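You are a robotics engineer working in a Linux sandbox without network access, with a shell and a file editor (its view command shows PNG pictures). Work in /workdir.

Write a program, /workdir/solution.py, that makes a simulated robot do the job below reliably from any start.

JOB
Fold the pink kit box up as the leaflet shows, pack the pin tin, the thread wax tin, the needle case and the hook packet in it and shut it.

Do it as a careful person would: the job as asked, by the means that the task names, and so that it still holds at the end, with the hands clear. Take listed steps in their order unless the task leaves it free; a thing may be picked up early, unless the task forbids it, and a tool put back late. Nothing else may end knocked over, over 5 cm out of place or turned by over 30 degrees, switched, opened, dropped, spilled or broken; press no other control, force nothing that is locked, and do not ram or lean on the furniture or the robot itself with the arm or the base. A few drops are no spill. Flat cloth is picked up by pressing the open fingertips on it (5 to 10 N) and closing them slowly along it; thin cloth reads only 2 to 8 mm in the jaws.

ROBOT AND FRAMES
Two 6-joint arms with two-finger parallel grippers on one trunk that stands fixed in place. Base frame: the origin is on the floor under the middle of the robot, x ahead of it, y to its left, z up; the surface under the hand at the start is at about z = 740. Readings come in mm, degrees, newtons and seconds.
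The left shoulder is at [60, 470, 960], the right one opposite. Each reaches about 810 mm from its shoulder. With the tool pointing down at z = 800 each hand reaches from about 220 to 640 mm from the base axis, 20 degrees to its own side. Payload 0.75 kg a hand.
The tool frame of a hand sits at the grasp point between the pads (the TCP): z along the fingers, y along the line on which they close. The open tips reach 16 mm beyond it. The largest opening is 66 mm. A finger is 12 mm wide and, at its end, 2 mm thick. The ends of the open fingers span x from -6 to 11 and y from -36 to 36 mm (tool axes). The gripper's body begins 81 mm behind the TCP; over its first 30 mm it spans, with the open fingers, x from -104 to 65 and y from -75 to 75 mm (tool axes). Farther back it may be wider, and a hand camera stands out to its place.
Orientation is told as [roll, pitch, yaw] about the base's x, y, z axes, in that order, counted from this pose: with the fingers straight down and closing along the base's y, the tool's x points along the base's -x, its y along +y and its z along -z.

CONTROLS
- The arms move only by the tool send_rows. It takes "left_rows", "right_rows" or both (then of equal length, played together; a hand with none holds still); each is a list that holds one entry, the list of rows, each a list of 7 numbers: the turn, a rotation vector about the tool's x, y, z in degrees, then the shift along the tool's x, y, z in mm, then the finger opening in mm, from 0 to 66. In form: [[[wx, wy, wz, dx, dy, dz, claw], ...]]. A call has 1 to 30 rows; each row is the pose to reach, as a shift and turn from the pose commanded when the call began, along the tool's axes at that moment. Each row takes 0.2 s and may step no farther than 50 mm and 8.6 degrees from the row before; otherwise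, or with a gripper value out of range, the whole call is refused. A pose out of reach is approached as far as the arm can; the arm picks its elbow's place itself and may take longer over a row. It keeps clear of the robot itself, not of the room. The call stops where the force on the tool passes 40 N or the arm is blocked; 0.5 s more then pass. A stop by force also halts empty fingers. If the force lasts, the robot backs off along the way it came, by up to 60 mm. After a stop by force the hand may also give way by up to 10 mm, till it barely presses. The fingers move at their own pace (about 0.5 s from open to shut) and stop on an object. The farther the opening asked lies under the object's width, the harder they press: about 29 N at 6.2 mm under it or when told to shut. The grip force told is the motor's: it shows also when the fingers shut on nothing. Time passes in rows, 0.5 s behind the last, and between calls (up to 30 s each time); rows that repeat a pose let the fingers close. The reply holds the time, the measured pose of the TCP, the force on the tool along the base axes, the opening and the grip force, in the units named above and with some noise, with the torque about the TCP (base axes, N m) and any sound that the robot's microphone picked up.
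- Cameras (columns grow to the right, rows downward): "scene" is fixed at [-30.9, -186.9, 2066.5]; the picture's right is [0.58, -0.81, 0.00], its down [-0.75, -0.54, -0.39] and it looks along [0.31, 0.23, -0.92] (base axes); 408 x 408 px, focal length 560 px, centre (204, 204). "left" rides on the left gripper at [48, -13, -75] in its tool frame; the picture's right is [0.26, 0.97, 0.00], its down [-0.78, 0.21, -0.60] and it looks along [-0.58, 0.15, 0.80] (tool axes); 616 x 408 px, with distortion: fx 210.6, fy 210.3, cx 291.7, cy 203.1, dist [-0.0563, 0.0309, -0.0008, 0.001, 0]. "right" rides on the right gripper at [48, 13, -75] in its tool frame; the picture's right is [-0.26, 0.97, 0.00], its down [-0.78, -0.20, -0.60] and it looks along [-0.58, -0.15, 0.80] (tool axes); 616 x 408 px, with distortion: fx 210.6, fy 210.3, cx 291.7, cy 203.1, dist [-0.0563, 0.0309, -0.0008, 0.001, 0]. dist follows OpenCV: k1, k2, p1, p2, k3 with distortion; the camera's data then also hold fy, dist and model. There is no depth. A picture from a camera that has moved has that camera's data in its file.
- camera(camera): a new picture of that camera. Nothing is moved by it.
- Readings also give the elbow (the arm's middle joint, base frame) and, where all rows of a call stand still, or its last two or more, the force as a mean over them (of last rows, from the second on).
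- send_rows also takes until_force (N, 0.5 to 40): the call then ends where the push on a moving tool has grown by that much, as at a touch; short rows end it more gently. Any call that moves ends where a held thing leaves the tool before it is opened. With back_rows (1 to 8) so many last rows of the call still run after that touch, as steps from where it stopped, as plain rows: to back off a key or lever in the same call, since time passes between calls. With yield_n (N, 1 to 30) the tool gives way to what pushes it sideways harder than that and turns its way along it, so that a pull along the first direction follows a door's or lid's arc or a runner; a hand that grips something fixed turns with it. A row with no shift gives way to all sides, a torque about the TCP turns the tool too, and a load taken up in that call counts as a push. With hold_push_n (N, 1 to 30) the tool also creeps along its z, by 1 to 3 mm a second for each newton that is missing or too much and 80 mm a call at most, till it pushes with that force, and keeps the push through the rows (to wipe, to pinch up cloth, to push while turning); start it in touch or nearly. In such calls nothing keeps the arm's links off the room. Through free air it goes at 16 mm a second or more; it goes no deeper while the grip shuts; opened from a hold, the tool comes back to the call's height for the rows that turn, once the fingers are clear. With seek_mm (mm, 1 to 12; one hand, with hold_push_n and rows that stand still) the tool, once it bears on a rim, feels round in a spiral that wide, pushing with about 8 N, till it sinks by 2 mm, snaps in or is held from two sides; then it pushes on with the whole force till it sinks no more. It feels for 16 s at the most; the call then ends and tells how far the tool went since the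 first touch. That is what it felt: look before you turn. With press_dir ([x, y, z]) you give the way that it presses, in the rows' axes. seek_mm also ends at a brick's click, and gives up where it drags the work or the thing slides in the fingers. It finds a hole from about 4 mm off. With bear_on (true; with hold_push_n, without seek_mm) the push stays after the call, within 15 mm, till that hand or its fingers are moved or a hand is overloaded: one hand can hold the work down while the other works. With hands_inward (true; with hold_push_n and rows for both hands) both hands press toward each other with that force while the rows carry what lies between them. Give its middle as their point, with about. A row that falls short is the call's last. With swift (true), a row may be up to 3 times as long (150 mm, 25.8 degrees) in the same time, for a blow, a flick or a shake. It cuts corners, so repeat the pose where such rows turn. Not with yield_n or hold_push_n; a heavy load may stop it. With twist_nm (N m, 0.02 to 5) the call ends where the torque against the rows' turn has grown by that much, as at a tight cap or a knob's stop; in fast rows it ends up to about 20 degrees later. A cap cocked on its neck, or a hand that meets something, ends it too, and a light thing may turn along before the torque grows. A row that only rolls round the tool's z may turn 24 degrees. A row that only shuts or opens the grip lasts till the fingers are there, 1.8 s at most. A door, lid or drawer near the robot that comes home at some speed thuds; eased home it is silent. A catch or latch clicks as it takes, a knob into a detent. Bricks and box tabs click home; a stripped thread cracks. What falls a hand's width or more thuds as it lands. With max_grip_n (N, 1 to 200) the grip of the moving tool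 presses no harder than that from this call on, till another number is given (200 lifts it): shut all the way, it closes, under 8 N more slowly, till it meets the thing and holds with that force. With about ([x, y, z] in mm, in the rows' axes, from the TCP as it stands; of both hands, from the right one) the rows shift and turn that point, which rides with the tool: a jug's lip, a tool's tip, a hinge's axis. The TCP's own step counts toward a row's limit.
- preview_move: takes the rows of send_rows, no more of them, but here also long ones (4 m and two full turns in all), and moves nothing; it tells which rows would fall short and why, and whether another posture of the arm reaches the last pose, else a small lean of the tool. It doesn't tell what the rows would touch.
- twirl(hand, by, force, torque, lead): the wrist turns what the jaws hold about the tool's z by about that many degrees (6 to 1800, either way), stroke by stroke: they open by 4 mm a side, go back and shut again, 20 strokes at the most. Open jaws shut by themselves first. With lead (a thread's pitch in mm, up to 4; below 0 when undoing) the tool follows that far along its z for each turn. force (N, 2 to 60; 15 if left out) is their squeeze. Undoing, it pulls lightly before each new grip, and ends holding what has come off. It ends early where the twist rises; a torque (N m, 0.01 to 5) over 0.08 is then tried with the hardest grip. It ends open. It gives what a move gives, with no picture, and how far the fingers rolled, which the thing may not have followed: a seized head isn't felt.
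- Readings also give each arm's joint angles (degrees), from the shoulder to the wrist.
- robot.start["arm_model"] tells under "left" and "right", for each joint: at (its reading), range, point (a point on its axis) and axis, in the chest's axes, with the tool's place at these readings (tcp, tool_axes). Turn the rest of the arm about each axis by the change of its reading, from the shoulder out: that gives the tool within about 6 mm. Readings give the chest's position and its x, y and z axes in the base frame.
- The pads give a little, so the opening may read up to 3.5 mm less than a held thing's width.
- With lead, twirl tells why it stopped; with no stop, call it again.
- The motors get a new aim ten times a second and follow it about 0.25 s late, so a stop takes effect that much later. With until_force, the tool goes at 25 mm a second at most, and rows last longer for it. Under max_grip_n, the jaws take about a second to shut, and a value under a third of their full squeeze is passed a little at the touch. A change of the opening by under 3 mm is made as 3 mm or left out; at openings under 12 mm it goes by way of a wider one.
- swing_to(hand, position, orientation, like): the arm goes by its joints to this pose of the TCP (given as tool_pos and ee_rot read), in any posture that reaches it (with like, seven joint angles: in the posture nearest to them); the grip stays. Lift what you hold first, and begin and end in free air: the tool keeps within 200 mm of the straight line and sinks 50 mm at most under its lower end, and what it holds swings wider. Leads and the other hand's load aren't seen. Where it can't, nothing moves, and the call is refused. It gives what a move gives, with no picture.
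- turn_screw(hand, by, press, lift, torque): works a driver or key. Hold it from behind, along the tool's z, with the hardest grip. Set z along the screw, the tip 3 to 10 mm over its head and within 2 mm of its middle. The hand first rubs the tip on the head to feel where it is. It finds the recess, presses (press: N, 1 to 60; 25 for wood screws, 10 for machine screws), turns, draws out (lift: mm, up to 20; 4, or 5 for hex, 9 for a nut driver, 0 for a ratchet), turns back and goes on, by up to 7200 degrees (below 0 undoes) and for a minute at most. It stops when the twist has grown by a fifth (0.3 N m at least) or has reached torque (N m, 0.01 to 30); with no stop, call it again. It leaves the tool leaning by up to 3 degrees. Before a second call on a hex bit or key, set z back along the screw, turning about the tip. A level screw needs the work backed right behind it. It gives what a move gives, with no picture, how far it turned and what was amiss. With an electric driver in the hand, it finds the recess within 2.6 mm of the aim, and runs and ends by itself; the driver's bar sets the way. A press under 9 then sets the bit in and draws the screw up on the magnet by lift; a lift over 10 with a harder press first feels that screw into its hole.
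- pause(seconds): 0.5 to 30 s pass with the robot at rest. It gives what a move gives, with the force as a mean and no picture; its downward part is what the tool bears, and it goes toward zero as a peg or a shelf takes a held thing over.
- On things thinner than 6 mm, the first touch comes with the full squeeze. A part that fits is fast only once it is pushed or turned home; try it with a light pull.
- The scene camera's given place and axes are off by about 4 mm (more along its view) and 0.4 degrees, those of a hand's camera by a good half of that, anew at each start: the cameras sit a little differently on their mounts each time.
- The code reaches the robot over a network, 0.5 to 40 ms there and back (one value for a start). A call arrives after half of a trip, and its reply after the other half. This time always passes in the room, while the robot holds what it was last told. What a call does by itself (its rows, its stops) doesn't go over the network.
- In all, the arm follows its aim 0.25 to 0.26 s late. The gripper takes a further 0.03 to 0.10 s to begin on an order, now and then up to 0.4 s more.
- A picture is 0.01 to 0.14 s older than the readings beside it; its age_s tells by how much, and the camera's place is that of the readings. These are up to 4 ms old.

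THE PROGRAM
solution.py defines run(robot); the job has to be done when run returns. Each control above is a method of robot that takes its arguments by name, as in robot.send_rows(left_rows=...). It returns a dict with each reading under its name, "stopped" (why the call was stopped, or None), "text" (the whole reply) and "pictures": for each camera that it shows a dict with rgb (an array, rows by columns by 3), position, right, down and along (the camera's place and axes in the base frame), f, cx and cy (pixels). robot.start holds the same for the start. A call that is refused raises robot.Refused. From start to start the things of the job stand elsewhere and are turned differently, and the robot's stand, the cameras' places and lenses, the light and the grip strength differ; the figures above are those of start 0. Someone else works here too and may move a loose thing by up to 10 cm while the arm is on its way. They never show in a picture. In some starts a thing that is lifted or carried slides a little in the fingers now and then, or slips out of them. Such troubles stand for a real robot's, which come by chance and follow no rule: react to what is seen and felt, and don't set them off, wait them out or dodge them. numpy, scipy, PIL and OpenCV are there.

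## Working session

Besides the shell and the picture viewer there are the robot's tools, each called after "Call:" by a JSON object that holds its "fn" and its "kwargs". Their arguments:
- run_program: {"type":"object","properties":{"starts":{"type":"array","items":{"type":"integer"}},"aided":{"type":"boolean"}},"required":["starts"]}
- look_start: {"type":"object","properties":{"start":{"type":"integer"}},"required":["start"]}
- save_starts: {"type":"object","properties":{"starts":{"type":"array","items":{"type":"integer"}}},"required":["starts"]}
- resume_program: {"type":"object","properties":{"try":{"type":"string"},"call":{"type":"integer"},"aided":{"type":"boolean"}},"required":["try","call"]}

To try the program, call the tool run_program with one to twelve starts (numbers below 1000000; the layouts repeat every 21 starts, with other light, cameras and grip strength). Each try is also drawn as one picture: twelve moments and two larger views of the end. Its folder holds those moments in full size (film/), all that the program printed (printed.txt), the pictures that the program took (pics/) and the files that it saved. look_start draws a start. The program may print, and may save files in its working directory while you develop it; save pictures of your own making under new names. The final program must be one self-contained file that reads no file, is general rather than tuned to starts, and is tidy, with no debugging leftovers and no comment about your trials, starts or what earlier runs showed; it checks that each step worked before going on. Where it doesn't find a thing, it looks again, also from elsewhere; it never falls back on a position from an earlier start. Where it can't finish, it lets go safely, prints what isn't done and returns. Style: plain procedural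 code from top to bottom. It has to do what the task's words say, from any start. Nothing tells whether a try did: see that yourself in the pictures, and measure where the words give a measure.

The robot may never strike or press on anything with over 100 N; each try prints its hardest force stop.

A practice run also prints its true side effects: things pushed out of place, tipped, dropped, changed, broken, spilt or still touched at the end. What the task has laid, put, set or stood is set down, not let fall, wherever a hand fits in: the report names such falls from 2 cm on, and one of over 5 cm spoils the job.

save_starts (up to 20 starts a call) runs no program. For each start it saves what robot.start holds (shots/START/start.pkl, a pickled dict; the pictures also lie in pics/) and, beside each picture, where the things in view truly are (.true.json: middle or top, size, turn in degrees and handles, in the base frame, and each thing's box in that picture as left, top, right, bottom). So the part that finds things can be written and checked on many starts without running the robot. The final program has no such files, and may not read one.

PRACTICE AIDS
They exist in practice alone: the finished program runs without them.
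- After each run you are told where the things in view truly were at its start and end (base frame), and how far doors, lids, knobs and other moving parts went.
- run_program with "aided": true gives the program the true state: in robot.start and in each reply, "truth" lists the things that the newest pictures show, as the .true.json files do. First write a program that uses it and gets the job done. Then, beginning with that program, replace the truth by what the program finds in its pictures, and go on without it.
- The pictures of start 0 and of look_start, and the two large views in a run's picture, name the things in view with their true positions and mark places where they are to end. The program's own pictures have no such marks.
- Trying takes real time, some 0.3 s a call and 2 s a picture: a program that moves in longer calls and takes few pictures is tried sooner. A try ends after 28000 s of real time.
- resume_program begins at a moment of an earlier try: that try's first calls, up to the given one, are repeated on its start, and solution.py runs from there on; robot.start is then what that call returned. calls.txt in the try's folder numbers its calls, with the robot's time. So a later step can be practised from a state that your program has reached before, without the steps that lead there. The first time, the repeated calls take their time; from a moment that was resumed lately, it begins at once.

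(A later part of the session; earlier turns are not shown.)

```bash
cd /workdir; cat src/d_strokes.py
```

```text
# ---------------------------------------------------------------- strokes
# A stroke's poses are made in the box frame, so that they follow each new look at the box.

ELASTIC_BEND = 16.0
FULL_BEND = 142.0
KEPT_SHARE = 0.58
CREASE_MOMENT = 1.2
DOUBLE_WALL = 6.7
FREE = cKDTree([-1000 * UP])
Plan = namedtuple("Plan", "worth room hand choice hold balls")


def from_box(pose, place=None):
    b, B = place or box_pose()
    return Pose(b + B @ pose.p, B @ pose.R, pose.claw, B @ pose.force)


def to_box(pose):
    b, B = box_pose()
    return Pose((pose.p - b) @ B, B.T @ pose.R, pose.claw, pose.force @ B)


def stroke(hand, *poses, **options):
    move(hand, *map(from_box, poses), **options)


def raised(pose, rise):
    return pose._replace(p=pose.p + UP * rise, force=np.zeros(3))


def withdrawn(pose, way):
    return pose._replace(p=pose.p - pose.R[:, 2] * way, force=np.zeros(3))


def tip_at(point, R, finger, claw, force=np.zeros(3)):
    """The pose with a fingertip over a point and its lowest corner at that point's height."""
    p = point - R @ fingertip(finger, claw)
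    p[2] = point[2] - (finger_edges(finger, claw) @ R[2]).min()
    return Pose(p, R, claw, force)


def pinching(angles, name, spot, way, flip, claw):
    """The pose with the fingers on both faces of a panel, pointing along a way of the blank, their tips at a spot."""
    point, F = panel_point(angles, name, spot)
    R = F @ tool_axes(vec(*way, 0), flip * UP)
    return Pose(point + F[:, 2] * DOUBLE_WALL / 2 * (name == "front") - R @ TIP, R, claw)


def rate(hand, options, obstacles, count):
    """The best of some options (cost, choice, poses) for one hand; each pose has its trees for body and fingers."""
    plans = []
    for cost, choice, poses in options:
        poses = [from_box(pose) for pose in poses]
        room, filled = min(25, 2 * min(joint_margin(hand, pose.p, pose.R) for pose in poses) + 6), []
        if room > -10 and len(poses) > 1 and abs(np.diff([inverse(hand, pose.p, pose.R) for pose in poses], axis=0)).max() > 130:
            continue
        for pose, (body, fingers) in zip(poses, obstacles):
            if room > -10:
                filled.append(hand_balls(hand, *pose[:3]))
                room = min(room, room_around(hand, pose, filled[-1]) + 5, room_from_card(filled[-1], body, FINGERS) + 5,
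                           2 * room_from_card(filled[-1], fingers) + 12)
        if room > -10:
            plans.append(Plan(room - cost, room, hand, choice, None, tuple(map(np.concatenate, zip(*filled)))))
    return sorted(plans, key=lambda plan: -plan.worth)[:count]


def presses(*spots):
    """Ways to press shut fingertips on spots of the flat card, the first spots and the upright ways first."""
    def options(hand):
        (b, B), held = box_pose(), state["hold", hand]
        heading = np.degrees(np.arctan2(*((b - shoulder(hand)) @ B)[1::-1]))
        if held is not None and cdist(spots, [(held.p + held.R @ TIP)[:2]]).min() < 1:
            yield -8, held, [held]
        for k, spot in enumerate(spots):
            for lean, toward in [(0, 0)] + list(product((15, 25, 35, 45), (-60, -30, 0, 30, 60))):
                for spin in range(0, 360, 45):
                    pose = tip_at(vec(*spot, CARD), leaning(spin, lean, heading + toward), 0, 0)
                    yield k + lean / 15, pose, [pose._replace(force=-18 * UP)]

    return options


def plan_stroke(options, shapes, touched, holds=None, held=()):
    """Choose a hand and an option, and for the other hand one of its ways to hold the box."""
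    obstacles = [(card_tree([shape]), card_tree([shape], touched)) for shape in shapes]
    swept, plans = [(card_tree([creases(), *shapes]), card_tree([creases(), *shapes], held))], []
    for hand in HANDS:
        works = rate(hand, options, obstacles, 16)
        if holds is None:
            plans += works
        elif works:
            for work, hold in product(works, rate(other(hand), holds(other(hand)), swept, 150)):
                room = min(work.room, hold.room, 0.7 * gap_between(work.balls, hold.balls))
                cost = work.room - work.worth + hold.room - hold.worth
                plans.append(work._replace(worth=room - cost, room=room, hold=hold.choice))
    return best(plans)


def best(plans):
    return max(filter(None, plans), key=lambda plan: plan.worth, default=None)


def hold_down(hand, pose, force=-12 * UP):
    """Press shut fingertips on the flat card."""
    travel(hand, from_box(raised(pose, 60)))
    look(hand)
    stroke(hand, raised(pose, 8), pose._replace(force=-5 * UP))
    move(hand, hand_pose(hand)._replace(claw=0, force=box_pose()[1] @ force))
    state["hold", hand] = pose


def land_on_wall(hand, pose, force):
    """Set the fingertips on the narrow top of the double wall, and press on it."""
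    travel(hand, from_box(withdrawn(raised(pose, 12), 40)))
    look(hand)
    glide(hand, from_box(raised(pose, 12)))
    look(hand)
    stroke(hand, raised(pose, 4), pose._replace(force=-6 * UP), step=4)
    tell(hand, "landed")
    if hand_pose(hand).p[2] < from_box(pose).p[2] - 9:
        raise Mishap("the fingertips missed the wall's top")
    move(hand, hand_pose(hand)._replace(claw=pose.claw, force=box_pose()[1] @ force))


def let_up(*hands):
    for hand in hands or HANDS:
        if state["hold", hand] is not None:
            here, state["hold", hand] = hand_pose(hand)._replace(claw=0), None
            move(hand, here, raised(here, 60), step=15)


def get_ready(plan, force=-10 * UP):
    """Have the other hand hold the card down as a plan wants it, unless it does so already."""
    if state["hold", other(plan.hand)] is not plan.hold:
        let_up()
        park(plan.hand)
        hold_down(other(plan.hand), plan.hold, force)


def expect(name, value, spread):
    reset(SLOT["creases"][[INDEX[name]]], value, spread)


def box_was_touched():
    loosen(SLOT["box"], [5, 5, 0, 0, 0, 2.5])
    bent = SLOT["creases"][(creases() > 15) | (np.arange(len(NAMES)) == INDEX["lid"]) & (angle("back") > 15)]
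    loosen(bent, np.sqrt(np.maximum(4 - state["cov"][bent, bent], 0)))


def room_of(plan):
    return -10 if plan is None else plan.room


def chosen(plan):
    if room_of(plan) < 0:
        raise Mishap("the hands have no room")
    say(plan_line(plan))
    return plan


def dwell(seconds):
    """Keep a crease bent, so that it takes its set."""
    state["reply"] = state["robot"].pause(seconds=seconds)


def inspect(y, *names):
    """Look closely at some creases, from above a spot on the box's middle line, if a hand gets there."""
    tree, plans = card_tree([creases()]), []
    for name in names:
        expect(name, angle(name), 8)
    for hand in HANDS:
        poses = [(abs(spin % 180 - 90) / 10 + abs(lean) / 5, Pose(vec(0, y, 115), leaning(spin, lean, 90), 66))
                 for spin, lean in product((60, 90, 120, 240, 270, 300), (0, -15, 15))]
        plans += rate(hand, [(cost, pose, [pose]) for cost, pose in poses], [(tree, tree)], 1)
    plan = best(plans)
    if room_of(plan) > 5:
        park(other(plan.hand))
        travel(plan.hand, from_box(plan.choice))
        look(plan.hand)


def slack(pose):
    return pose._replace(force=np.zeros(3))


# ---------------------------------------------------------------- lifting a panel off the mat
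# One leaning finger of the open hand takes the free edge up: first with its very tip, by friction,
# until the crease has a set, and then from beneath.

LIFT_CLAW, PRISE_LEAN = 56.0, 11.0
Edge = namedtuple("Edge", "crease panel spot width")


def lifted(edge, bend):
    """Crease angles while an edge is lifted: the creases between it and the one that folds give a little."""
    _, hinge, out, _ = PANELS[edge.crease]
    length = (vec(*edge.spot) - hinge) @ out
    changed = {name: angle(name) + ELASTIC_BEND * load(edge, bend) * (vec(*edge.spot) - PANELS[name][1]) @ out / length
               for name in carried_by(edge.panel)[:-len(carried_by(edge.crease))]}
    return creases({**changed, edge.crease: bend})


def load(edge, bend):
    """The share of its first stiffness with which a crease resists a bend."""
    return np.interp(bend - angle(edge.crease), [0, ELASTIC_BEND, 60], [0, 1, 0.7])


def carrying(edge, bend, lean, finger, under, squeeze=0):
    """The pose in which a finger bears the edge, its tip so far under it and squeezing it toward the crease."""
    shape, out = lifted(edge, bend), vec(*PANELS[edge.crease][2], 0)
    point, F = panel_point(shape, edge.panel, edge.spot)
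    R, claw = turn(np.cross(UP, out) * lean) @ tool_axes(-UP, finger * out), np.interp(bend, [100, 125], [LIFT_CLAW, 14])
    chord = (point - panel_point(shape, edge.crease, PANELS[edge.crease][1])[0]) @ np.stack([out, UP], 1)
    lift = load(edge, bend) * CREASE_MOMENT * edge.width / np.linalg.norm(chord)
    force = unit(chord) @ (lift * np.stack([UP, -out]) - squeeze * np.stack([out, UP]))
    corner = point - F[:, 2] * CARD / 2
    if under == 0:
        return tip_at(corner, R, finger, claw, force)
    tip = corner + under * (R[:, 2] if F[:, 2] @ R[:, 2] < 0 else -F @ out)
    return Pose(tip - R @ fingertip(finger, claw), R, claw, force)


def plan_lift(edge, top, holds):
    bends = (0, 20, 50, 95, top)
    options = [(abs(lean - 25) / 4, (edge, lean, finger),
                [carrying(edge, bend, lean if bend else PRISE_LEAN, finger, 10 * (bend > 0)) for bend in bends])
               for lean in (15, 20, 25) for finger in (-1, 1)]
    return plan_stroke(options, [lifted(edge, bend) for bend in bends],
                       [name for name in NAMES if edge.crease in carried_by(name)], holds)


def gap_under(edge):
    return panel_point(creases(), edge.panel, edge.spot)[0][2] - CARD / 2


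def prise_up(hand, edge, finger, squeeze):
    """Slide a fingertip over the mat until the gripper's motor feels the edge, and take that up by friction."""
    out, at = vec(*PANELS[edge.crease][2], 0), carrying(edge, 0, PRISE_LEAN, finger, 0)
    outside = at._replace(p=at.p + 8 * out)
    glide(hand, from_box(raised(outside, 12)))
    stroke(hand, raised(outside, 5), outside._replace(force=-5 * UP), step=6)
    for push in squeeze + vec(2, 3.5, 5):
        stroke(hand, at._replace(p=at.p - 3 * out, force=-4 * UP - push * out), step=3)
        tell(hand, f"push {push}", finger)
        if state["reply"][hand + "_grip_force"] > squeeze:
            break
    arc = [carrying(edge, bend, PRISE_LEAN, finger, 0, push) for bend in np.linspace(0, 39, 14)]
    stroke(hand, *(pose._replace(p=pose.p - (3 + k / 4) * out) for k, pose in enumerate(arc)), step=5)
    tell(hand, "prised", finger)
    lag = from_box(arc[-2]).p[2] - hand_pose(hand).p[2]
    if lag > 2:
        move(hand, aimed_pose(hand)._replace(p=aimed_pose(hand).p + lag * UP - 2 * box_pose()[1] @ out), step=3)
        tell(hand, "more", finger)
    stroke(hand, *(slack(pose._replace(p=pose.p + 4 * out)) for pose in arc[:5:-3]), raised(outside._replace(p=at.p + 12 * out), 18))


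def lift_edge(plan, top, squeeze):
    """Take an edge off the mat and carry it up till its crease is bent to the top angle; the other hand holds."""
    hand, (edge, lean, finger), out = plan.hand, plan.choice, vec(*PANELS[plan.choice[0].crease][2], 0)

    def beside(lean, under):
        at = slack(carrying(edge, angle(edge.crease), lean, finger, under))
        return at._replace(p=at.p + 10 * out)

    travel(hand, from_box(raised(beside(PRISE_LEAN, 0), 25)))
    look(hand)
    for harder in (0, 1, 2):
        if gap_under(edge) < 5.5:
            prise_up(hand, edge, finger, squeeze + harder)
            box_was_touched()
            expect(edge.crease, 8, 8)
            look(hand)
    if gap_under(edge) < 4:
        raise Mishap("the edge slips off the finger")
    under = min(10, gap_under(edge) - 1)
    stroke(hand, beside(lean, under), *(
        carrying(edge, bend, lean, finger, np.interp(bend, [40, 60], [under, 11]), np.interp(bend, [30, 60], [4, 0]))
        for bend in np.linspace(angle(edge.crease), top, int(top / 7))))
    box_was_touched()


def ease_off(plan, top):
    """Let a carried panel spring back, and draw the hand away."""
    edge, lean, finger = plan.choice
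    way = [slack(carrying(edge, bend, lean, finger, 11)) for bend in np.linspace(top, KEPT_SHARE * top - 10, 7)]
    stroke(plan.hand, *way, withdrawn(way[-1], 50), step=20)
    expect(edge.crease, KEPT_SHARE * top, 8)


# ---------------------------------------------------------------- pinching

def plan_pinch(name, grips, shapes, holds=None):
    """Choose among grips (cost, spot, way) on a panel that is to take some shapes."""
    options = [(cost, (spot, way, flip), [pinching(shape, name, spot, way, flip, 20) for shape in shapes])
               for cost, spot, way in grips for flip in (-1, 1)]
    return plan_stroke(options, shapes, [name, PANELS[name][0]], holds)


def take_hold(hand, name, grip):
    travel(hand, from_box(withdrawn(pinching(creases(), name, *grip, 36), 55)))
    look(hand)
    around = pinching(creases(), name, *grip, 36)
    stroke(hand, withdrawn(around, 40), around)
    set_claw(hand, 0)
    if not 0.3 < state["reply"][hand + "_gripper_width"] < 14:
        raise Mishap("the fingers missed the card")


def let_go(hand):
    set_claw(hand, 30)
    move(hand, withdrawn(aimed_pose(hand), 60), step=15)


# ---------------------------------------------------------------- moving the box

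def placed(x, y, yaw):
    return vec(x, y, TABLE), rot_z(yaw)


def way_to(goal):
    """Places of the box from where it is to a goal (x, y, yaw)."""
    now = box_place()
    shift = np.r_[goal[:2] - now[:2], wrap(goal[2] - now[2])]
    n = int(max(np.linalg.norm(shift[:2]) / 20, abs(shift[2]) / 5)) + 2
    return [now + shift * k / n for k in range(n + 1)]


def box_is_at(goal):
    return np.linalg.norm(goal[:2] - box_place()[:2]) < 10 and abs(wrap(goal[2] - box_place()[2])) < 3


def along_way(pose, goal):
    """A pose that rides with the box, as it is at the start, the middle and the end of the way to a goal."""
    way = way_to(goal)
    return [to_box(from_box(pose, placed(*place))) for place in (way[0], way[len(way) // 2], way[-1])]


def clear_of_things(goal):
    """A goal, shifted to the right until the card there keeps off the board and the notions outside the box."""
    goal, card = vec(*goal), card_cloud(creases())
    things = cKDTree(np.vstack([thing_cloud(name)[:, :2] for name in state["things"] if support_at(state["things"][name][0]) != TABLE + CARD] + [(0, 2000)]))
    card = (card[card[:, 2] < 30] @ rot_z(goal[2]).T)[:, :2]
    for _ in range(30):
        goal[1] -= 3 * (things.query(card + goal[:2])[0].min() < 12)
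    return goal


def room_for_card(goal):
    """Clearance of the card at a goal from the robot's platform and from the leaflet."""
    b, B = placed(*goal)
    card = card_cloud(creases()) @ B.T + b
    leaflet = np.maximum((card - LEAFLET_FOOT) @ LEAFLET_FACE, abs(card[:, 1]) - LEAFLET_HALF)
    return min(room_from_platform((card, 0)), leaflet.min())


def plan_drag(goal):
    """A press on either end of the flat blank for either hand."""
    ends = [(0, 200), (0, 260)], [(0, -30), (0, -95), (0, -150)]
    tree, plans = card_tree([creases()]), []
    for hand, spots in zip(HANDS, ends[::-1] if lid_to_the_right() else ends):
        options = [(cost, pose, along_way(pressed, goal)) for cost, pose, (pressed,) in presses(*spots)(hand)]
        plans += rate(hand, options, [(tree, tree)] * 3, 1)
    return plans[0]._replace(room=min(plan.room for plan in plans), hold=plans[1].choice) if len(plans) == 2 else None


def drag_blank(plan, goal):
    """Press the fingertips of both hands on the flat blank and draw it over the mat toward a goal."""
    holds = {"left": plan.choice, "right": plan.hold}
    for hand in HANDS:
        hold_down(hand, holds[hand], -9 * UP)
    way = way_to(goal)
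    push = 4 * unit(np.r_[(way[-1] - way[0])[:2], 1e-6]) - 9 * UP
    send({hand: [(joints_for(hand, from_box(holds[hand], placed(*place))), 0, push) for place in way] for hand in HANDS})
    let_up()
    box_is_near(0.8 * way[-1] + 0.2 * way[0], 6 + np.linalg.norm(way[-1] - way[0]) / 6)
    look("right")
    look("left")


def lid_to_the_right():
    return bool(abs(wrap(box_place()[2])) > 90)


def wall_parts(name):
    return ["front", "rim", "inner", ("front ear", -1), ("front ear", 1)] if name == "front" else [name]


def plan_slide(grips, goal):
    plans, trees = [], {name: card_tree([creases()], wall_parts(name)) for name in {grip[1] for grip in grips}}
    for hand, (cost, name, spot, way), flip in product(HANDS, grips, (-1, 1)):
        poses = along_way(pinching(creases(), name, spot, way, flip, 20), goal)
        plans += rate(hand, [(cost, (name, (spot, way, flip)), poses)], [(trees[name],) * 2] + [(FREE, FREE)] * 2, 1)
    return best(plans)


def slide_pinched(hand, pose, goal):
    move(hand, *(from_box(pose, placed(*place)) for place in way_to(goal)), step=25)
    box_is_near(goal, 6)


def slide_box(plan, goal):
    """Pinch a raised wall and slide the box to a goal."""
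    park(other(plan.hand))
    take_hold(plan.hand, *plan.choice)
    slide_pinched(plan.hand, pinching(creases(), plan.choice[0], *plan.choice[1], 0), goal)
    let_go(plan.hand)
    look(plan.hand)
```

```bash
cd /workdir; cat src/e_steps.py
```

```text
# ---------------------------------------------------------------- the sides and the ears

BACK_EARS = [("back ear", -1), ("back ear", 1)]
EAR_BENDS = {"front ear": FULL_BEND, "back ear": 153.0}


def fan(way, turns):
    return [(abs(deg) / 5, (rot_z(deg) @ vec(*way, 0))[:2]) for deg in turns]


def side_grips(s):
    return [(cost + abs(y) / 20, ("side", s), (s * 124, y), way)
            for y in (0, -40, 40) for cost, way in fan((-s, 0), (0, -20, 20, -35, 35))]


def plan_side(name):
    s = name[1]
    return best(plan_lift(Edge(name, name, (s * 144.4, y), 136.6), FULL_BEND, presses((0, y), (-s * 40, y), (-s * 70, y)))
                for y in (0, -40, 40))


def fold_side(name, plan):
    get_ready(plan, vec(4 * name[1], 0, -18))
    lift_edge(plan, FULL_BEND, 6)
    tell(plan.hand, "bent")
    dwell(5)
    ease_off(plan, FULL_BEND)
    look(plan.hand)


def ear_shapes(name, start, end, n):
    return [creases({PANELS[name][0]: 88, name: bend}) for bend in np.linspace(start, end, n)]


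def plan_ear(name):
    s, end = name[1], PANELS[name][2][1]
    grips = [(cost, (s * 124, end * 104), way) for cost, way in fan((-s, 0), (0, -15, 15, -30, 30))]
    far = [(0, 150), (0, 230), (0, 275)] if name[0] == "front ear" else [(0, 230), (0, 275), (0, -150), (0, -90)]
    return plan_pinch(name, grips, ear_shapes(name, angle(name), EAR_BENDS[name[0]], 4), presses(*far))


def fold_ear(name, plan):
    """Pinch an ear and turn it far in, from where it springs back to about square."""
    hand, bend, rest = plan.hand, EAR_BENDS[name[0]], KEPT_SHARE * EAR_BENDS[name[0]]
    get_ready(plan)
    take_hold(hand, name, plan.choice)
    there, back = ear_shapes(name, angle(name), bend, 20), ear_shapes(name, bend, rest, 9)
    stroke(hand, *(pinching(shape, name, *plan.choice, 0) for shape in there), step=20, degrees=8.2)
    tell(hand, "twisted")
    dwell(4)
    expect(name, rest, 8)
    stroke(hand, *(pinching(shape, name, *plan.choice, 0) for shape in back + [creases()]), step=20, degrees=8.2)
    box_was_touched()
    let_go(hand)
    look(hand)


# ---------------------------------------------------------------- the front
# Either crease of the wall top may give first, so only their sum, the roll, is steered.

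FRONT_EDGE = Edge("rim", "inner", (0, -170.9), 189.0)
INWARD = vec(0, 1, 0)
FIRST_ROLL, SET_ROLL = 68.0, 108.0


def rolled(front, roll):
    """Crease angles with the front wall so far up and its top rolled so far over."""
    share = np.interp(angle("rim") - angle("inner"), [-20, 20], [0.1, 0.9])
    rim = np.interp(roll, [0, 100, 150, 180], [0, 100 * share, 5 + 100 * share, 90])
    return creases({"front": front, "rim": rim, "inner": roll - rim})


def roll_now():
    return angle("rim") + angle("inner")


def expect_front(front, roll, spread, rim_share):
    """The roll is known better than how the wall top's two creases share it."""
    expect("front", front, spread)
    pair = SLOT["creases"][[INDEX["rim"], INDEX["inner"]]]
    reset(pair, [roll * rim_share, roll * (1 - rim_share)], spread)
    state["cov"][np.ix_(pair, pair)] += 100 * np.array([[1, -1], [-1, 1]])
    box_was_touched()


def on_inner_wall(front, roll, y, clear=0):
    point, F = panel_point(rolled(front, roll), "inner", (0, y))
    return point - F[:, 2] * (CARD / 2 + clear)


def raising(front, roll, lean, finger):
    """A fingertip behind the half raised inner wall pushes the front wall up."""
    R = turn([lean, 0, 0]) @ tool_axes(-UP, -finger * INWARD)
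    push = panel_point(rolled(front, roll), "inner", (0, 0))[1][:, 2] * np.interp(front, [15, 45], [3.5, 2.5])
    return Pose(on_inner_wall(front, roll, -155) - R @ fingertip(finger, LIFT_CLAW), R, LIFT_CLAW, push)


def plan_front_lift():
    stages = [(0, FIRST_ROLL), (35, FIRST_ROLL), (70, FIRST_ROLL)]
    options = [(abs(lean - 25) / 4, (FRONT_EDGE, lean, finger),
                [carrying(FRONT_EDGE, 0, PRISE_LEAN, finger, 0)] + [raising(*stage, lean, finger) for stage in stages])
               for lean in (20, 25) for finger in (-1, 1)]
    return plan_stroke(options, [creases()] + [rolled(*stage) for stage in stages], ["front", "rim", "inner"],
                       presses((0, 0), (0, 20), (-50, 10), (50, 10), (0, 35)))


def lift_front(plan):
    get_ready(plan, vec(0, -4, -18))
    lift_edge(plan, FIRST_ROLL - 12, 6)
    stroke(plan.hand, *(raising(front, FIRST_ROLL, *plan.choice[1:]) for front in np.linspace(10, 72, 10)))
    tell(plan.hand, "up"); dwell(3); tell(plan.hand, "held")
    way = [slack(raising(*(k * vec(72, FIRST_ROLL)), *plan.choice[1:])) for k in np.linspace(1, KEPT_SHARE - 0.1, 5)]
    stroke(plan.hand, *way, withdrawn(way[-1], 40), step=20)
    expect_front(43, 27, 5, 0.25)
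    tell(plan.hand, "free")
    look(plan.hand)


def top_bends(n):
    return [rolled(np.interp(k, [0, 0.3], [angle("front"), 35]), roll_now() + (SET_ROLL - roll_now()) * k)
            for k in np.linspace(0, 1, n)]


def plan_top_bend():
    grips = [(cost + abs(x) / 10, (x, -146), way) for x in (0, -35, 35) for cost, way in fan((0, 1), (0, -15, 15, -30, 30, -42, 42))]
    return plan_pinch("inner", grips, top_bends(4))


def bend_top(plan):
    """Pinch the inner wall and turn it in, with the foot of the front wall pressed on the mat."""
    let_up()
    park(other(plan.hand))
    take_hold(plan.hand, "inner", plan.choice)
    poses = [pinching(shape, "inner", *plan.choice, 0) for shape in top_bends(12)]
    stroke(plan.hand, *(pose._replace(force=-UP * min(4, 2 * k)) for k, pose in enumerate(poses)), step=20, degrees=7)
    tell(plan.hand, "twisted"); dwell(4); peek(plan.hand); tell(plan.hand, "held")
    stroke(plan.hand, *(pinching(rolled(38, roll), "inner", *plan.choice, 0)
                        for roll in np.linspace(SET_ROLL, KEPT_SHARE * SET_ROLL, 7)[1:]), step=20, degrees=8.2)
    expect_front(37, 60, 4, 0.15)
    let_go(plan.hand)
    tell(plan.hand, "free")
    look(plan.hand)


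def spanning(tip, other_tip, along, finger, force):
    """The pose with one fingertip at a point and the other at another, pointing as near as may be along a way."""
    across, claw = unit(tip - other_tip), np.linalg.norm(tip - other_tip)
    R = tool_axes(along - across * (across @ along), finger * across)
    return Pose(tip - R @ fingertip(finger, claw), R, claw, force)


def rolling(s, finger, steps):
    """One fingertip rolls the inner wall down. The other first presses side s upright, so that its ear fits
    under the wall top, and then goes round the corner to close the roll against the front wall."""
    keys = np.array([
        # front, roll, the tip's gap, the other tip from it (bearing, distance, rise), lean, push down and on the side
        (angle("front"), roll_now(), 12, 17, 62, -15, 24, 0, 0),
        (angle("front"), roll_now(), 1, 17, 62, -15, 24, 0, 0),
        (62, 66, 1, 17, 61, -22, 14, 1, 0),
        (78, 86, 1, 17, 61, -23, 8, 2, 0),
        (82, 90, 1, 14, 47, -21, 6, 2, 1.5),
        (92, 100, 1, 10, 46, -14, 4, 3, 1.5),
        (92, 125, 1, 10, 46, -3, 0, 4, 1.5),
        (91, 150, 1, 10, 46, 0, -5, 5, 1.5),
        (90, 148, 1, -15, 62, -2, 0, 4, 0),
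        (90, 148, 1, -50, 62, -10, 12, 4, 0),
        (90, 148, 0, -90, 32, -15, 25, 4, 0),
        (90, 152, 0, -90, 22, -10.3, 25, 4, 0)])
    keys[:7, :2] = np.maximum(keys[:7, :2], keys[0, :2])
    poses = []
    for k in np.arange(steps * (len(keys) - 1) + 1) / steps:
        front, roll, gap, bearing, reach, rise, lean, down, inward = (np.interp(k, range(len(keys)), key) for key in keys.T)
        tip = on_inner_wall(front, roll, -152, gap) + vec(s * 52, 0, 0)
        poses.append(spanning(tip, tip + (rot_z(bearing) @ vec(reach, 0, rise)) * [s, 1, 1], turn([lean, 0, 0]) @ -UP,
                              finger, vec(-s * inward, 0, -down)))
    return poses, [rolled(*key[:2]) for key in keys]


def squeezing(s, finger, lean):
    """The double wall between the pads. Tipping them inward makes the inner pad draw the inner wall down."""
    R = turn([lean, 0, 0]) @ tool_axes(-UP, finger * INWARD)
    width = np.interp(lean, [-20, 0, 25], [19, 9.5, 19])
    return Pose(vec(s * 52, -73, 30) - R @ fingertip(-finger, width), R, 0, -UP * np.interp(lean, [15, 25], [8, 3]))


def plan_roll(s):
    name = "side", -s
    upright = creases({name: 90.5})
    holds = [(cost + abs(y - 15) / 20, ((-s * 122, y), way, flip), [pinching(upright, name, (-s * 122, y), way, flip, 24)])
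             for y in (15, -10, 35) for cost, way in fan((s, 0), (0, -15, 15, -30, 30, -42, 42)) for flip in (-1, 1)]
    options = [(0, (s, finger), rolling(s, finger, 1)[0]) for finger in (-1, 1)]
    return plan_stroke(options, rolling(s, 1, 1)[1], NAMES, lambda hand: holds, [name])


RIDGE = vec(0, -69.5, 54)
ROLLED = {"front": 90, "rim": 58, "inner": 122, **{(name, s): 90 for name in ("side", "front ear") for s in (-1, 1)}}


def ridge_presses(s):
    """Ways to set shut fingertips across the ridge of the double wall, toward its end at side s."""
    for x, across, along, flip in product((85, 70, 55, 40), (0, 10, 20, 30, 40, -10, -20), (0, 12, 24, 36), (-1, 1)):
        R = turn([-across, 0, 0]) @ turn([0, s * along, 0]) @ tool_axes(-UP, vec(flip, 0, 0))
        pose = Pose(RIDGE + vec(s * x, 0, 0) - R @ TIP, R, 0)
        yield abs(across) / 3 + along / 12, pose, [pose._replace(force=-28 * UP)]


def plan_beside(hand, options, busy, shapes):
    """The best option for one hand while the other has a pose."""
    rest, plans = hand_balls(other(hand), *busy[:3]), []
    for plan in rate(hand, options, [(card_tree([shape]), FREE) for shape in shapes], 500):
        room = min(plan.room, 0.7 * gap_between(plan.balls, rest))
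        plans.append(plan._replace(worth=plan.worth - plan.room + room, room=room))
    return best(plans)


def plan_lock():
    s = -1 if lid_to_the_right() else 1
    plan = plan_roll(s)
    if plan is not None:
        press = plan_beside(other(plan.hand), ridge_presses(-s), from_box(squeezing(*plan.choice, 0)), [creases(ROLLED)])
        return plan._replace(room=min(plan.room, room_of(press)))


def roll_top_over(plan):
    """Stand the front wall up and roll its top over the ears; the hand ends pinching the double wall."""
    (s, finger), hand, holder = plan.choice, plan.hand, other(plan.hand)
    side = "side", -s
    let_up()
    park(hand)
    take_hold(holder, side, plan.hold)
    stroke(holder, pinching(creases({side: 90.5}), side, *plan.hold, 0)._replace(force=-5 * UP))
    expect(side, 90.5, 2)
    box_was_touched()
    look(holder)
    travel(hand, from_box(raised(rolling(s, finger, 1)[0][0], 45)))
    look(hand)
    poses = rolling(s, finger, 3)[0]
    stroke(hand, raised(poses[0], 8), poses[0])
    for k in range(1, len(poses), 3):
        stroke(hand, *poses[k:k + 3], step=6)
        tell(hand, f"key {k // 3 + 1}", finger)
        if k // 3 in (2, 4, 7, 10): peek(hand)
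    stroke(hand, squeezing(s, finger, 25))
    set_claw(hand, 0)
    tell(hand, "shut", finger)
    stroke(hand, *(squeezing(s, finger, lean) for lean in (18, 12, 6, 0)), degrees=3)
    tell(hand, "upright", finger)
    if not 6 < state["reply"][hand + "_gripper_width"] < 12:
        raise Mishap("the wall top did not close over the ears")
    for name, value in ROLLED.items():
        expect(name, value, 1.5)
    let_go(holder)
    park(holder)


def rock_inward(hand, finger, force):
    """Tip a pinch on the double wall about its inner fingertip, which draws the inner wall down."""
    upright, B = hand_pose(hand)._replace(claw=0, force=-force * UP), box_pose()[1]
    pivot = upright.p + upright.R @ fingertip(finger, 9)
    for lean in (-6, -12, -18, -24):
        R, width = B @ turn([lean, 0, 0]) @ B.T @ upright.R, (rot_z(lean) @ vec(9, 28, 0))[0]
        move(hand, upright._replace(p=pivot + UP * lean / 8 - R @ fingertip(finger, width), R=R), degrees=2)
        tell(hand, f"lean {lean}", finger)
    return upright


def seat_inner_wall(hand, s, finger):
    """While the other hand presses on the wall top, rock the pinch until the tabs click home."""
    presser, B = other(hand), box_pose()[1]
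    plan = chosen(plan_beside(presser, ridge_presses(-s), hand_pose(hand), [creases()]))
    land_on_wall(presser, plan.choice, vec(0, -2, -16))
    for press in (21, 23, 25):
        upright = rock_inward(hand, finger, 6)
        move(presser, hand_pose(presser)._replace(claw=0, force=B @ vec(0, -3, -(10 if state["clicks"] else press))))
        tell(presser, "pressed")
        set_claw(hand, state["reply"][hand + "_gripper_width"] - 1.5)
        move(hand, upright._replace(claw=7.5), degrees=2)
        tell(hand, "upright", finger)
        if state["clicks"]:
            break
        set_claw(hand, 0)
    move(hand, slack(aimed_pose(hand)))
    let_go(hand)
    state["hold", presser] = plan.choice
    let_up()


def lock_front(plan):
    goal, state["clicks"] = box_place(), 0
    roll_top_over(plan)
    slide_pinched(plan.hand, to_box(hand_pose(plan.hand))._replace(claw=0, force=-UP), goal)
    seat_inner_wall(plan.hand, *plan.choice)
    expect_front(90, 180, 3, 0.47)
    look(plan.hand)
    inspect(72, *BACK_EARS)


def plan_firming():
    options = []
    for x, (cost, way), flip in product((0, -20, 20), fan((0, 1), (0, -15, 15, -30, 30)), (-1, 1)):
        pose = pinching(creases(), "front", (x, -99), way, flip, 20)
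        R = turn([-24, 0, 0]) @ pose.R
        options.append((cost + abs(x) / 5, ((x, -99), way, flip), [pose, pose._replace(p=pose.p + (pose.R - R) @ TIP, R=R)]))
    return plan_stroke(options, [creases()] * 2, wall_parts("front"))


def firm_front(plan):
    """Handling lifts the inner wall a little in its slots: draw it right down again."""
    park(other(plan.hand))
    take_hold(plan.hand, "front", plan.choice)
    tell(plan.hand, "held")
    rock_inward(plan.hand, plan.choice[2], 12)
    move(plan.hand, hand_pose(plan.hand)._replace(claw=0))
    set_claw(plan.hand, 36)
    move(plan.hand, withdrawn(aimed_pose(plan.hand), 60), step=15)
    state["pressed"].add("front")
    expect_front(90, 180, 3, 0.47)
    look(plan.hand)


# ---------------------------------------------------------------- the back wall, the wings and the flap

TIPPED, TILTED = 99.0, 40.0
WIDE_FAN = 0, -15, 15, -30, 30, -45, 45, -55, 55
LID_FOLDS = {"flap": 120.0, ("wing", -1): 162.0, ("wing", 1): 162.0}


def wall_grips():
    """Grips (cost, wall, spot, way) on the tray's three standing walls."""
    return ([(cost / 2, ("side", s), (s * 112, y), way) for s in (-1, 1) for y in (-25, 0, 25) for cost, way in fan((-s, 0), WIDE_FAN)]
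            + front_grips())


def front_grips():
    return [(4 + cost / 2, "front", (x, -88), way) for x in (-55, -30, 0, 30, 55) for cost, way in fan((0, 1), WIDE_FAN)]


def tip_tray(plan, start, end):
    """Tells by how much the hand ends above its aim."""
    name, grip = plan.choice
    stroke(plan.hand, *(pinching(creases({"back": bend}), name, *grip, 0)._replace(force=-UP * np.interp(bend, [60, 90], [0, 3]))
                        for bend in np.linspace(start, end, 2 + int(abs(end - start) / 7.5))), step=30, degrees=8.2)
    tell(plan.hand, f"tilt {end}")
    return height_over_aim(plan.hand)


def tray_tilt():
    return angle("back") * (state["base"] == "back")


def plan_tipping(grips, end):
    """A grip on one of the tray's walls by which to tip it about the back crease to an end angle."""
    shapes, options = [creases({"back": bend}) for bend in np.linspace(tray_tilt(), end, 4)], {}
    base, state["base"] = state["base"], "back"
    for (cost, name, spot, way), flip in product(grips, (-1, 1)):
        options.setdefault(name, []).append(
            (cost, (name, (spot, way, flip)), [pinching(shape, name, spot, way, flip, 20) for shape in shapes]))
    plan = best(plan_stroke(options[name], shapes, wall_parts(name)) for name in options)
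    state["base"] = base
    return plan


def take_tray(plan):
    let_up()
    park(other(plan.hand))
    take_hold(plan.hand, *plan.choice)
    box_was_touched()


def raise_back(plan):
    """Tip the tray over onto the lid, which the mat keeps flat; the lid's weight then keeps the tray tilted."""
    take_tray(plan)
    tilt, state["base"] = tray_tilt(), "back"
    for end in (50, 62, 74, 86):
        if tip_tray(plan, tilt, end) > 6:
            set_tray_down(plan, end)
            for name in BACK_EARS:
                expect(name, 70, 3)
            raise Mishap("the back wall jams on an ear")
        tilt = end
    tip_tray(plan, tilt, TIPPED)
    dwell(5)
    expect("back", TILTED, 8)
    tip_tray(plan, TIPPED, TILTED + 3)
    box_was_touched()
    let_go(plan.hand)
    park()
    look("scene")


def set_tray_down(plan, tilt):
    tip_tray(plan, tilt, 0)
    state["base"] = "floor"
    expect("back", angle("back"), 6)
    box_was_touched()
    let_go(plan.hand)


def lower_tray(plan):
    """Set the tray down on its floor, which lifts the lid."""
    take_tray(plan)
    set_tray_down(plan, angle("back"))
    park()
    look("scene")


def plan_lid_fold(name):
    if name == "flap":
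        edges = [(Edge(name, name, (x, 292.2), 176), [(x, 170), (x, 140)]) for x in (0, -40, 40)]
    else:
        edges = [(Edge(name, name, (name[1] * 132.2, y), 122), [(0, y), (-name[1] * 40, y), (-name[1] * 65, y)]) for y in (195, 180, 215)]
    return best(plan_lift(edge, LID_FOLDS[name], presses(*spots)) for edge, spots in edges)


def fold_on_lid(name, plan):
    """Fold a wing or the flap far over the lid. A wing springs back to beyond square, the flap to short of it."""
    get_ready(plan, vec(*(4 * np.array(PANELS[name][2])), -18))
    lift_edge(plan, LID_FOLDS[name], 7 if name == "flap" else 6)
    tell(plan.hand, "bent"); dwell(5); peek(plan.hand); tell(plan.hand, "held")
    ease_off(plan, LID_FOLDS[name])
    look(plan.hand)
```

```bash
cd /workdir; cat src/f_pack.py src/g_close.py src/h_run.py
```

```text
# ---------------------------------------------------------------- packing
# Each notion's spot in the box leaves room for the fingers, the wings and the flap.

SPOTS = {"pin tin": (-31, -24, 90), "thread wax tin": (33, -27, 90), "needle case": (-37, 27, 0), "hook packet": (47, 25, 0)}
GENTLE_GRIP, GRIP_HEIGHT, OVER_WALLS = 12.0, 5.0, 66.0


def gripping(foot, spin, lean, claw):
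    """The hand around a thing that stands at a point, closing across a heading and leaning along it."""
    R = leaning(spin, lean, spin)
    return tip_at(foot + UP * GRIP_HEIGHT + 6 * R[:, 2] * [1, 1, 0], R, 0, claw)


def picking(name, turned, lean):
    foot, yaw = state["things"][name]
    return gripping(foot, yaw + turned, lean, min(66, THINGS[name].width + 24))


def setting(name, turned, lean):
    x, y, yaw = SPOTS[name]
    return gripping(vec(x, y, CARD), yaw + turned, lean, THINGS[name].width)


def plan_packing(name):
    turns = range(0, 360, 180 if THINGS[name].length > THINGS[name].width else 30)
    options = [(abs(lean) / 3, (turned, flip, lean), [to_box(picking(name, turned, lean)), setting(name, flip, lean)])
               for turned, flip, lean in product(turns, (0, 180), (0, -15, 15, -30, 30))]
    around = card_tree([creases()], [name, BOARD])
    return best(plan for hand in HANDS for plan in rate(hand, options, [(around, around), (around, FREE)], 1))


def holds_thing(hand, name):
    return abs(state["reply"][hand + "_gripper_width"] + 1 - THINGS[name].width) < 6


def pick_up(name):
    """Go over a notion until it is seen to be right under the hand, and lift it."""
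    for _ in range(4):
        plan, foot = chosen(plan_packing(name)), state["things"][name][0]
        hand, (turned, _, lean), spin = plan.hand, plan.choice, state["things"][name][1] + plan.choice[0]
        park(other(hand))
        travel(hand, raised(picking(name, turned, lean), 60))
        if not find_things(look(hand), name):
            del state["things"][name]
            raise Mishap(f"the {name} is not where it was expected")
        if np.linalg.norm(state["things"][name][0] - foot) < 20:
            break
    turned += 180 * round((spin - turned - state["things"][name][1]) / 180)
    pose = picking(name, turned, lean)
    glide(hand, raised(pose, 40), raised(pose, 24))
    tell(hand, "above")
    move(hand, pose, step=8)
    tell(hand, "down"); peek(hand)
    set_claw(hand, 0, GENTLE_GRIP)
    tell(hand, "shut")
    if holds_thing(hand, name):
        del state["things"][name]
        state["fallen"].add(name)
        move(hand, raised(aimed_pose(hand), OVER_WALLS))
    if not holds_thing(hand, name):
        raise Mishap(f"the {name} is not in the fingers")
    return plan, pose._replace(claw=0)


def seen_in_hand(view, hand, name, lean):
    """By how much a held thing sits off the fingertips, along them."""
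    p, R = hand_pose(hand)[:2]
    spin = np.degrees(np.arctan2(-R[0, 1], R[1, 1]))
    usual = p - gripping(np.zeros(3), spin, lean, 0).p
    score, foot, yaw = match_thing(view, name, usual, (30, 30), spin + np.arange(-6, 7, 3), 1)
    say("in hand", score, (foot - usual) @ rot_z(spin), wrap(yaw - spin))
    return (foot - usual) @ rot_z(spin)[:, 0] * (score > 1)


def set_down(hand, pose, name):
    glide(hand, raised(pose, 50), raised(pose, 26))
    move(hand, raised(pose, 4), pose._replace(force=-3 * UP), step=6)
    tell(hand, "down")
    move(hand, pose)
    if holds_thing(hand, name):
        state["fallen"].discard(name)
    set_claw(hand, min(66, THINGS[name].width + 8))
    move(hand, raised(aimed_pose(hand), 80))


def pack(name):
    plan, origin = pick_up(name)
    hand, (_, flip, lean) = plan.hand, plan.choice
    pose = setting(name, flip, lean)._replace(claw=0)
    try:
        travel(hand, from_box(raised(pose, OVER_WALLS + 8)))
        view = look(hand)
    except Mishap:
        if holds_thing(hand, name):
            travel(hand, raised(origin, OVER_WALLS))
            set_down(hand, origin, name)
        raise
    if not holds_thing(hand, name):
        raise Mishap(f"the {name} has slipped out")
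    shift = rot_z(SPOTS[name][2] + flip)[:, 0] * seen_in_hand(view, hand, name, lean)
    set_down(hand, from_box(pose._replace(p=pose.p - shift)), name)
    box_was_touched()
    find_things(look(hand), name)


def is_packed(name):
    """Whether a notion lies in the box, out of the way of the wings and the flap; from then on it goes with the box."""
    if name in state["things"] and name not in state["fallen"]:
        (foot, yaw), (b, B) = state["things"][name], box_pose()
        corners = (footprint(name, yaw) + (foot - b)[:2]) @ B[:2, :2]
        say("packed?", name, corners.min(0), corners.max(0))
        if (abs(corners - [0, 3]) < [87, 62]).all():
            del state["things"][name]
            state["packed"].add(name)
    return name in state["packed"]


# ---------------------------------------------------------------- shutting the lid

LID_HINGE, TUCKING, TUCKED, AJAR = 119.7, 148.0, 168.0, 172.0
LEVER = 48.0, 15.0


def lid_swing():
    return angle("back") + angle("lid")


def lid_shape(total):
    """Crease angles as the lid swings over: the back wall goes first, then the lid's own crease."""
    back = max(angle("back"), min(total - angle("lid"), np.interp(total - angle("lid"), [55, 100], [55, 90])))
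    return creases({"back": back, "lid": total - back})


def swinging(s, skew, spin, total, gap=0, out=0):
    """Shut fingers come in from side s and lie behind the lid."""
    point, F = panel_point(lid_shape(total), "lid", (s * (66 + out), LID_HINGE + 100))
    R = rot_z(skew) @ turn([0, s * np.interp(total, [60, 160], [75, 40]), 0]) @ leaning(spin, 0, 0)
    edges = (finger_edges(0, 0) - TIP) @ R.T @ F
    sunk = edges[s * edges[:, 0] < 26, 2].max() + CARD / 2 + gap
    return Pose(point - F[:, 2] * sunk - R @ TIP, R, 0, F[:, 2] * 2 * (gap == 0))


def planted(x, flip, lean):
    """Both fingertips stand on the double wall, the hand leaning out to the front."""
    R = turn([lean, 0, 0]) @ tool_axes(-UP, vec(flip, 0, 0))
    corner = min((vec(side, 0, 16) for side in (-2, 7.5)), key=lambda point: R[2] @ point)
    return Pose(vec(x, -67 + state["inset"], 51) - R @ corner, R, 34)


def plan_swing():
    totals = np.maximum(lid_swing(), (0, 0, 70, 100, 130, 180))
    options = [(abs(skew) / 10, (s, skew, spin), [swinging(s, skew, spin, total, 8, 50 * (k == 0)) for k, total in enumerate(totals)])
               for s, skew, spin in product((-1, 1), range(-30, 31, 15), range(0, 360, 90))]
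    stands = [(abs(x) / 8, (x, flip), [planted(x, flip, lean)._replace(force=-12 * UP) for lean in LEVER])
              for x in range(-30, 31, 15) for flip in (-1, 1)]
    plans = []
    for hand in HANDS:
        works = rate(hand, options, [(card_tree([lid_shape(total)]), FREE) for total in totals], 8)
        for work, stand in product(works, rate(other(hand), stands, [(card_tree([lid_shape(TUCKING)]), FREE)] * 2, 10)):
            room = min(work.room, stand.room, 0.7 * gap_between(work.balls, stand.balls))
            plans.append(work._replace(worth=room - work.room + work.worth - stand.room + stand.worth, room=room, hold=stand.choice))
    return best(plans)


def expect_lid(back, lid, flap):
    for name, value, spread in (("back", back, 4), ("lid", lid, 8), ("flap", flap, 8)):
        expect(name, value, spread)
    box_was_touched()


def shut_lid(plan):
    """One hand swings the lid over. The other holds the box down, and its sloping fingers steer the flap in."""
    hand, holder, start = plan.hand, other(plan.hand), min(lid_swing(), AJAR)

    def sweep(first, last, push=None):
        """Tells by how much the lid stays above the end of the sweep."""
        poses = [swinging(*plan.choice, total) for total in np.linspace(first, last, 2 + int((last - first) / 5))]
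        stroke(hand, *(pose._replace(force=-push * UP) if push else pose for pose in poses), step=8)
        tell(hand, f"to {last}")
        return height_over_aim(hand)

    park()
    if start < TUCKED:
        land_on_wall(holder, planted(*plan.hold, LEVER[0]), -12 * UP)
    travel(hand, from_box(swinging(*plan.choice, start, 8, 50)))
    stroke(hand, swinging(*plan.choice, start, 8))
    if start < TUCKED:
        sweep(start, max(start, TUCKING)); peek(holder)
        stroke(holder, planted(*plan.hold, LEVER[1])._replace(force=-12 * UP), degrees=3); peek(holder)
        sweep(TUCKING, AJAR - 2, 4); peek(holder)
        away = planted(*plan.hold, 35)
        stroke(holder, away._replace(force=-3 * UP), withdrawn(away, 50))
    if sweep(AJAR - 2, AJAR, 4) < 7 and (sweep(AJAR, 180, 5) < 0 or sweep(180, 180, 10) < 2):
        dwell(5)
        stroke(hand, swinging(*plan.choice, 180, 25), step=4)
        state["pressed"].add("lid")
        expect_lid(88, 92, 87)
    else:
        stroke(hand, *(swinging(*plan.choice, total, 8) for total in (160, 150, 140)), swinging(*plan.choice, 140, 8, 50))
        state["inset"] += 2.5
        expect_lid(82, 60, 70)
    park()
    look("scene")


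# ---------------------------------------------------------------- finding things again

def views_around():
    """Views of the table: from the scene camera, then from the hands at one place after another."""
    park()
    for camera in ("scene", *HANDS):
        yield take_view(camera)
    for x, y in ((330, 230), (340, 70), (450, 330), (450, 150)):
        for hand in HANDS:
            travel(hand, Pose(vec(x, y * SIDE[hand], 930), leaning(0, 0, 0), 66))
            yield take_view(hand)
            park(hand)


def seek(*names):
    missing = list(names)
    for view in views_around():
        missing = [name for name in missing if not find_things(view, name)]
        if not missing:
            return
    raise Trouble(f"the {missing[0]} is nowhere to be seen")


def seek_box(yaws):
    if not any(find_box(view, yaws) for view in views_around()):
        raise Trouble("the box is nowhere to be seen")
    box_was_touched()


def get_bearings(start):
    """Find the box and the notions, and learn the arms' errors by looking at the blank from several postures."""
    known = {hand: fit_fingers(hand, start["pictures"][hand], state["claw", hand]) for hand in HANDS}
    for hand in HANDS:
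        swing(hand, parked(hand))
    seek_box(range(0, 360, 6))
    for hand in HANDS:
        for x, y, z, spin, lean, toward in VIEWPOINTS:
            s, away = SIDE[hand], (box_pose()[0] + 60 * box_pose()[1][:, 1] - shoulder(hand)) * [1, 1, 0]
            over = shoulder(hand) * [1, 1, 0] + unit(away) * min(np.linalg.norm(away), 505)
            try:
                travel(hand, Pose(over + vec(x, s * y, TABLE + z), leaning(s * spin, lean, s * toward), 66))
                view = look(hand)
                known[hand] = known[hand] or fit_fingers(hand, view["picture"], 66)
            except Mishap as mishap:
                say("MISHAP", mishap)
                seek_box(range(0, 360, 6))
        park(hand)
    say("fingers", known)
    seek(*THINGS)


VIEWPOINTS = ((0, 0, 160, 0, 10, 180), (0, -40, 110, -70, 30, -90), (40, 0, 100, -120, 12, 180),
              (-20, -40, 110, 30, 35, -40), (0, 20, 80, -60, 0, 0))


def free_hands():
    """Let go of whatever is pressed or pinched, and take both hands out of the way."""
    let_up()
    for hand in HANDS:
        here = hand_pose(hand)
        if here.p[2] < TABLE + 110:
            move(hand, here._replace(claw=state["claw", hand]))
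            set_claw(hand, min(66, here.claw + 20))
            move(hand, withdrawn(aimed_pose(hand), 45), step=15)
    park()


def recover(worked):
    """After a mishap, find out anew where the box and the notions are, and how the creases that were worked stand."""
    free_hands()
    for name in worked:
        expect(name, angle(name), 15)
    seek_box(box_place()[2] + np.arange(-40, 41, 4))
    missing = [name for name in NOTIONS if name not in {*state["things"], *state["packed"]}]
    if missing:
        seek(*missing)


# ---------------------------------------------------------------- the job
# Each step has a usual place (x, y, yaw) of the box where both hands have room for it:
# one for a blank that lay with its lid to the left, and one for the right.

PLACES = {
    "near side": ((425, -125, 10), (432, -65, 172)),
    "far side": ((352, -155, -16), (380, -115, 170)),
    "ears": ((365, -200, 3), (352, -15, 186)),
    "front": ((386, -122, -20), (390, -36, 168)),
    "lock": ((386, -122, -20), (392, 48, 202)),
    "back": ((358, -92, -37), (368, 30, 205)),
    "wings": ((300, -20, -90), (300, -20, -90)),
    "lid": ((370, 35, -120), (370, 35, -120))}
Step = namedtuple("Step", "what place plan action done worked after", defaults=[(), ()])
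ATTEMPTS = 5


def move_box(goal):
    """Bring the box as far toward a goal as there is room; by a wall if one stands already."""
    grips = wall_grips() if state["clicks"] else [grip for s in (-1, 1) if angle(("side", s)) > 60 for grip in side_grips(s)]
    way = way_to(goal)
    let_up()
    for share in (1, 0.5, 0.3):
        near = way[round(share * (len(way) - 1))]
        plan = plan_slide(grips, near) if grips else plan_drag(near)
        if room_of(plan) > 3:
            break
    (slide_box if grips else drag_blank)(chosen(plan), near)


def roomy_place(step):
    """A step's usual place, or else one near it where the hands have more room; that room comes first."""
    here = box_place()

    def rated(goal):
        state["mean"][PLACE] = goal = clear_of_things(goal)
        room = min(room_of(step.plan()), 3 * room_for_card(goal))
        state["mean"][PLACE] = here
        return room, goal

    found = rated(step.place or here)
    for reach in (1, 2, 1, 3):
        if found[0] < 8:
            shifts = reach * np.vstack([np.eye(3), -np.eye(3)]) * [15, 18, 7]
            found = max([found] + [rated(found[1] + shift) for shift in shifts], key=lambda entry: entry[0])
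            say("search", found)
    return found


def make_room(step):
    """Move the box to where the hands have room for a step, and plan that."""
    room, goal = roomy_place(step)
    for _ in range(5):
        plan = step.plan() if box_is_at(goal) else None
        if room_of(plan) > min(5, room - 3):
            return chosen(plan)
        move_box(goal)
    return chosen(step.plan())


def job_steps(right):
    near, label = 1 if right else -1, {-1: "left", 1: "right"}
    front, places = ["front", "rim", "inner"], {name: pair[right] for name, pair in PLACES.items()}

    def fold(what, place, name, plan, action, least, *after):
        return Step(what, places[place], lambda: plan(name), lambda found: action(name, found), lambda: angle(name) > least,
                    [name], after)

    def stow(name):
        return Step(f"pack the {name}", places["lid"], lambda: plan_packing(name), lambda _: pack(name),
                    lambda: is_packed(name))

    ears = [fold(f"fold the {label[s]} {ear} in", "ears", (ear, s), plan_ear, fold_ear, 0.52 * EAR_BENDS[ear])
            for ear, s in (("front ear", -near), ("front ear", near), ("back ear", near), ("back ear", -near))]
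    top = Step("bend the wall top over", places["front"], plan_top_bend, bend_top,
               lambda: roll_now() > 45 and angle("front") + roll_now() > 84, front)
    lock = Step("click the inner wall down", places["lock"], plan_lock, lock_front,
                lambda: state["clicks"] and roll_now() > 160, front + [("side", -1), ("side", 1)], [top])
    back = Step("fold the back wall up", places["back"], lambda: plan_tipping(front_grips(), TIPPED), raise_back,
                lambda: tray_tilt() > 27 and angle("lid") < 20, ["back", "lid"], ears[2:])
    return [
        fold(f"fold the {label[near]} side up", "near side", ("side", near), plan_side, fold_side, 70),
        fold(f"fold the {label[-near]} side up", "far side", ("side", -near), plan_side, fold_side, 70),
        *ears,
        Step("raise the front wall", places["front"], plan_front_lift, lift_front, lambda: angle("front") > 25, front),
        top,
        lock,
        back,
        fold("fold the lid's flap in", "back", "flap", plan_lid_fold, fold_on_lid, 62, back),
        *(fold(f"fold the lid's {label[s]} wing in", "wings", ("wing", s), plan_lid_fold, fold_on_lid, 88, back) for s in (-1, 1)),
        Step("set the tray down", None, lambda: plan_tipping(wall_grips(), 0), lower_tray, lambda: state["base"] == "floor", ["back"]),
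        Step("press the inner wall home", places["lid"], plan_firming, firm_front, lambda: "front" in state["pressed"]),
        *map(stow, NOTIONS),
        Step("shut the lid", places["lid"], plan_swing, shut_lid, lambda: "lid" in state["pressed"] and lid_swing() > AJAR,
             ["back", "lid", "flap"])]


def carry_out(step):
    """Try a step until it is seen to be done; a step that it builds on is mended first."""
    reason = "it does not hold"
    for attempt in range(ATTEMPTS):
        say("=====", step.what, attempt); checkpoint(step.what, attempt)
        try:
            if attempt:
                recover(step.worked)
            if not step.done():
                for earlier in step.after:
                    if not earlier.done():
                        carry_out(earlier)
                step.action(make_room(step))
            if step.done():
                return
        except Mishap as mishap:
            reason = mishap
            say("MISHAP", mishap); peek("scene")
    raise Trouble(reason)


def run(robot):
    begin(robot)
    left_to_do = ["the whole job"]
    try:
        get_bearings(robot.start)
        steps = job_steps(lid_to_the_right())
        for k, step in enumerate(steps):
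            left_to_do = [later.what for later in steps[k:]]
            carry_out(step)
        print("The box is folded, packed and shut.")
    except (Trouble, Mishap, robot.Refused) as trouble:
        print(f"Stopped: {trouble}. Not done: {'; '.join(left_to_do)}.")
    try:
        free_hands()
    except (Mishap, robot.Refused) as trouble:
        print(f"The hands could not be cleared: {trouble}.")
```

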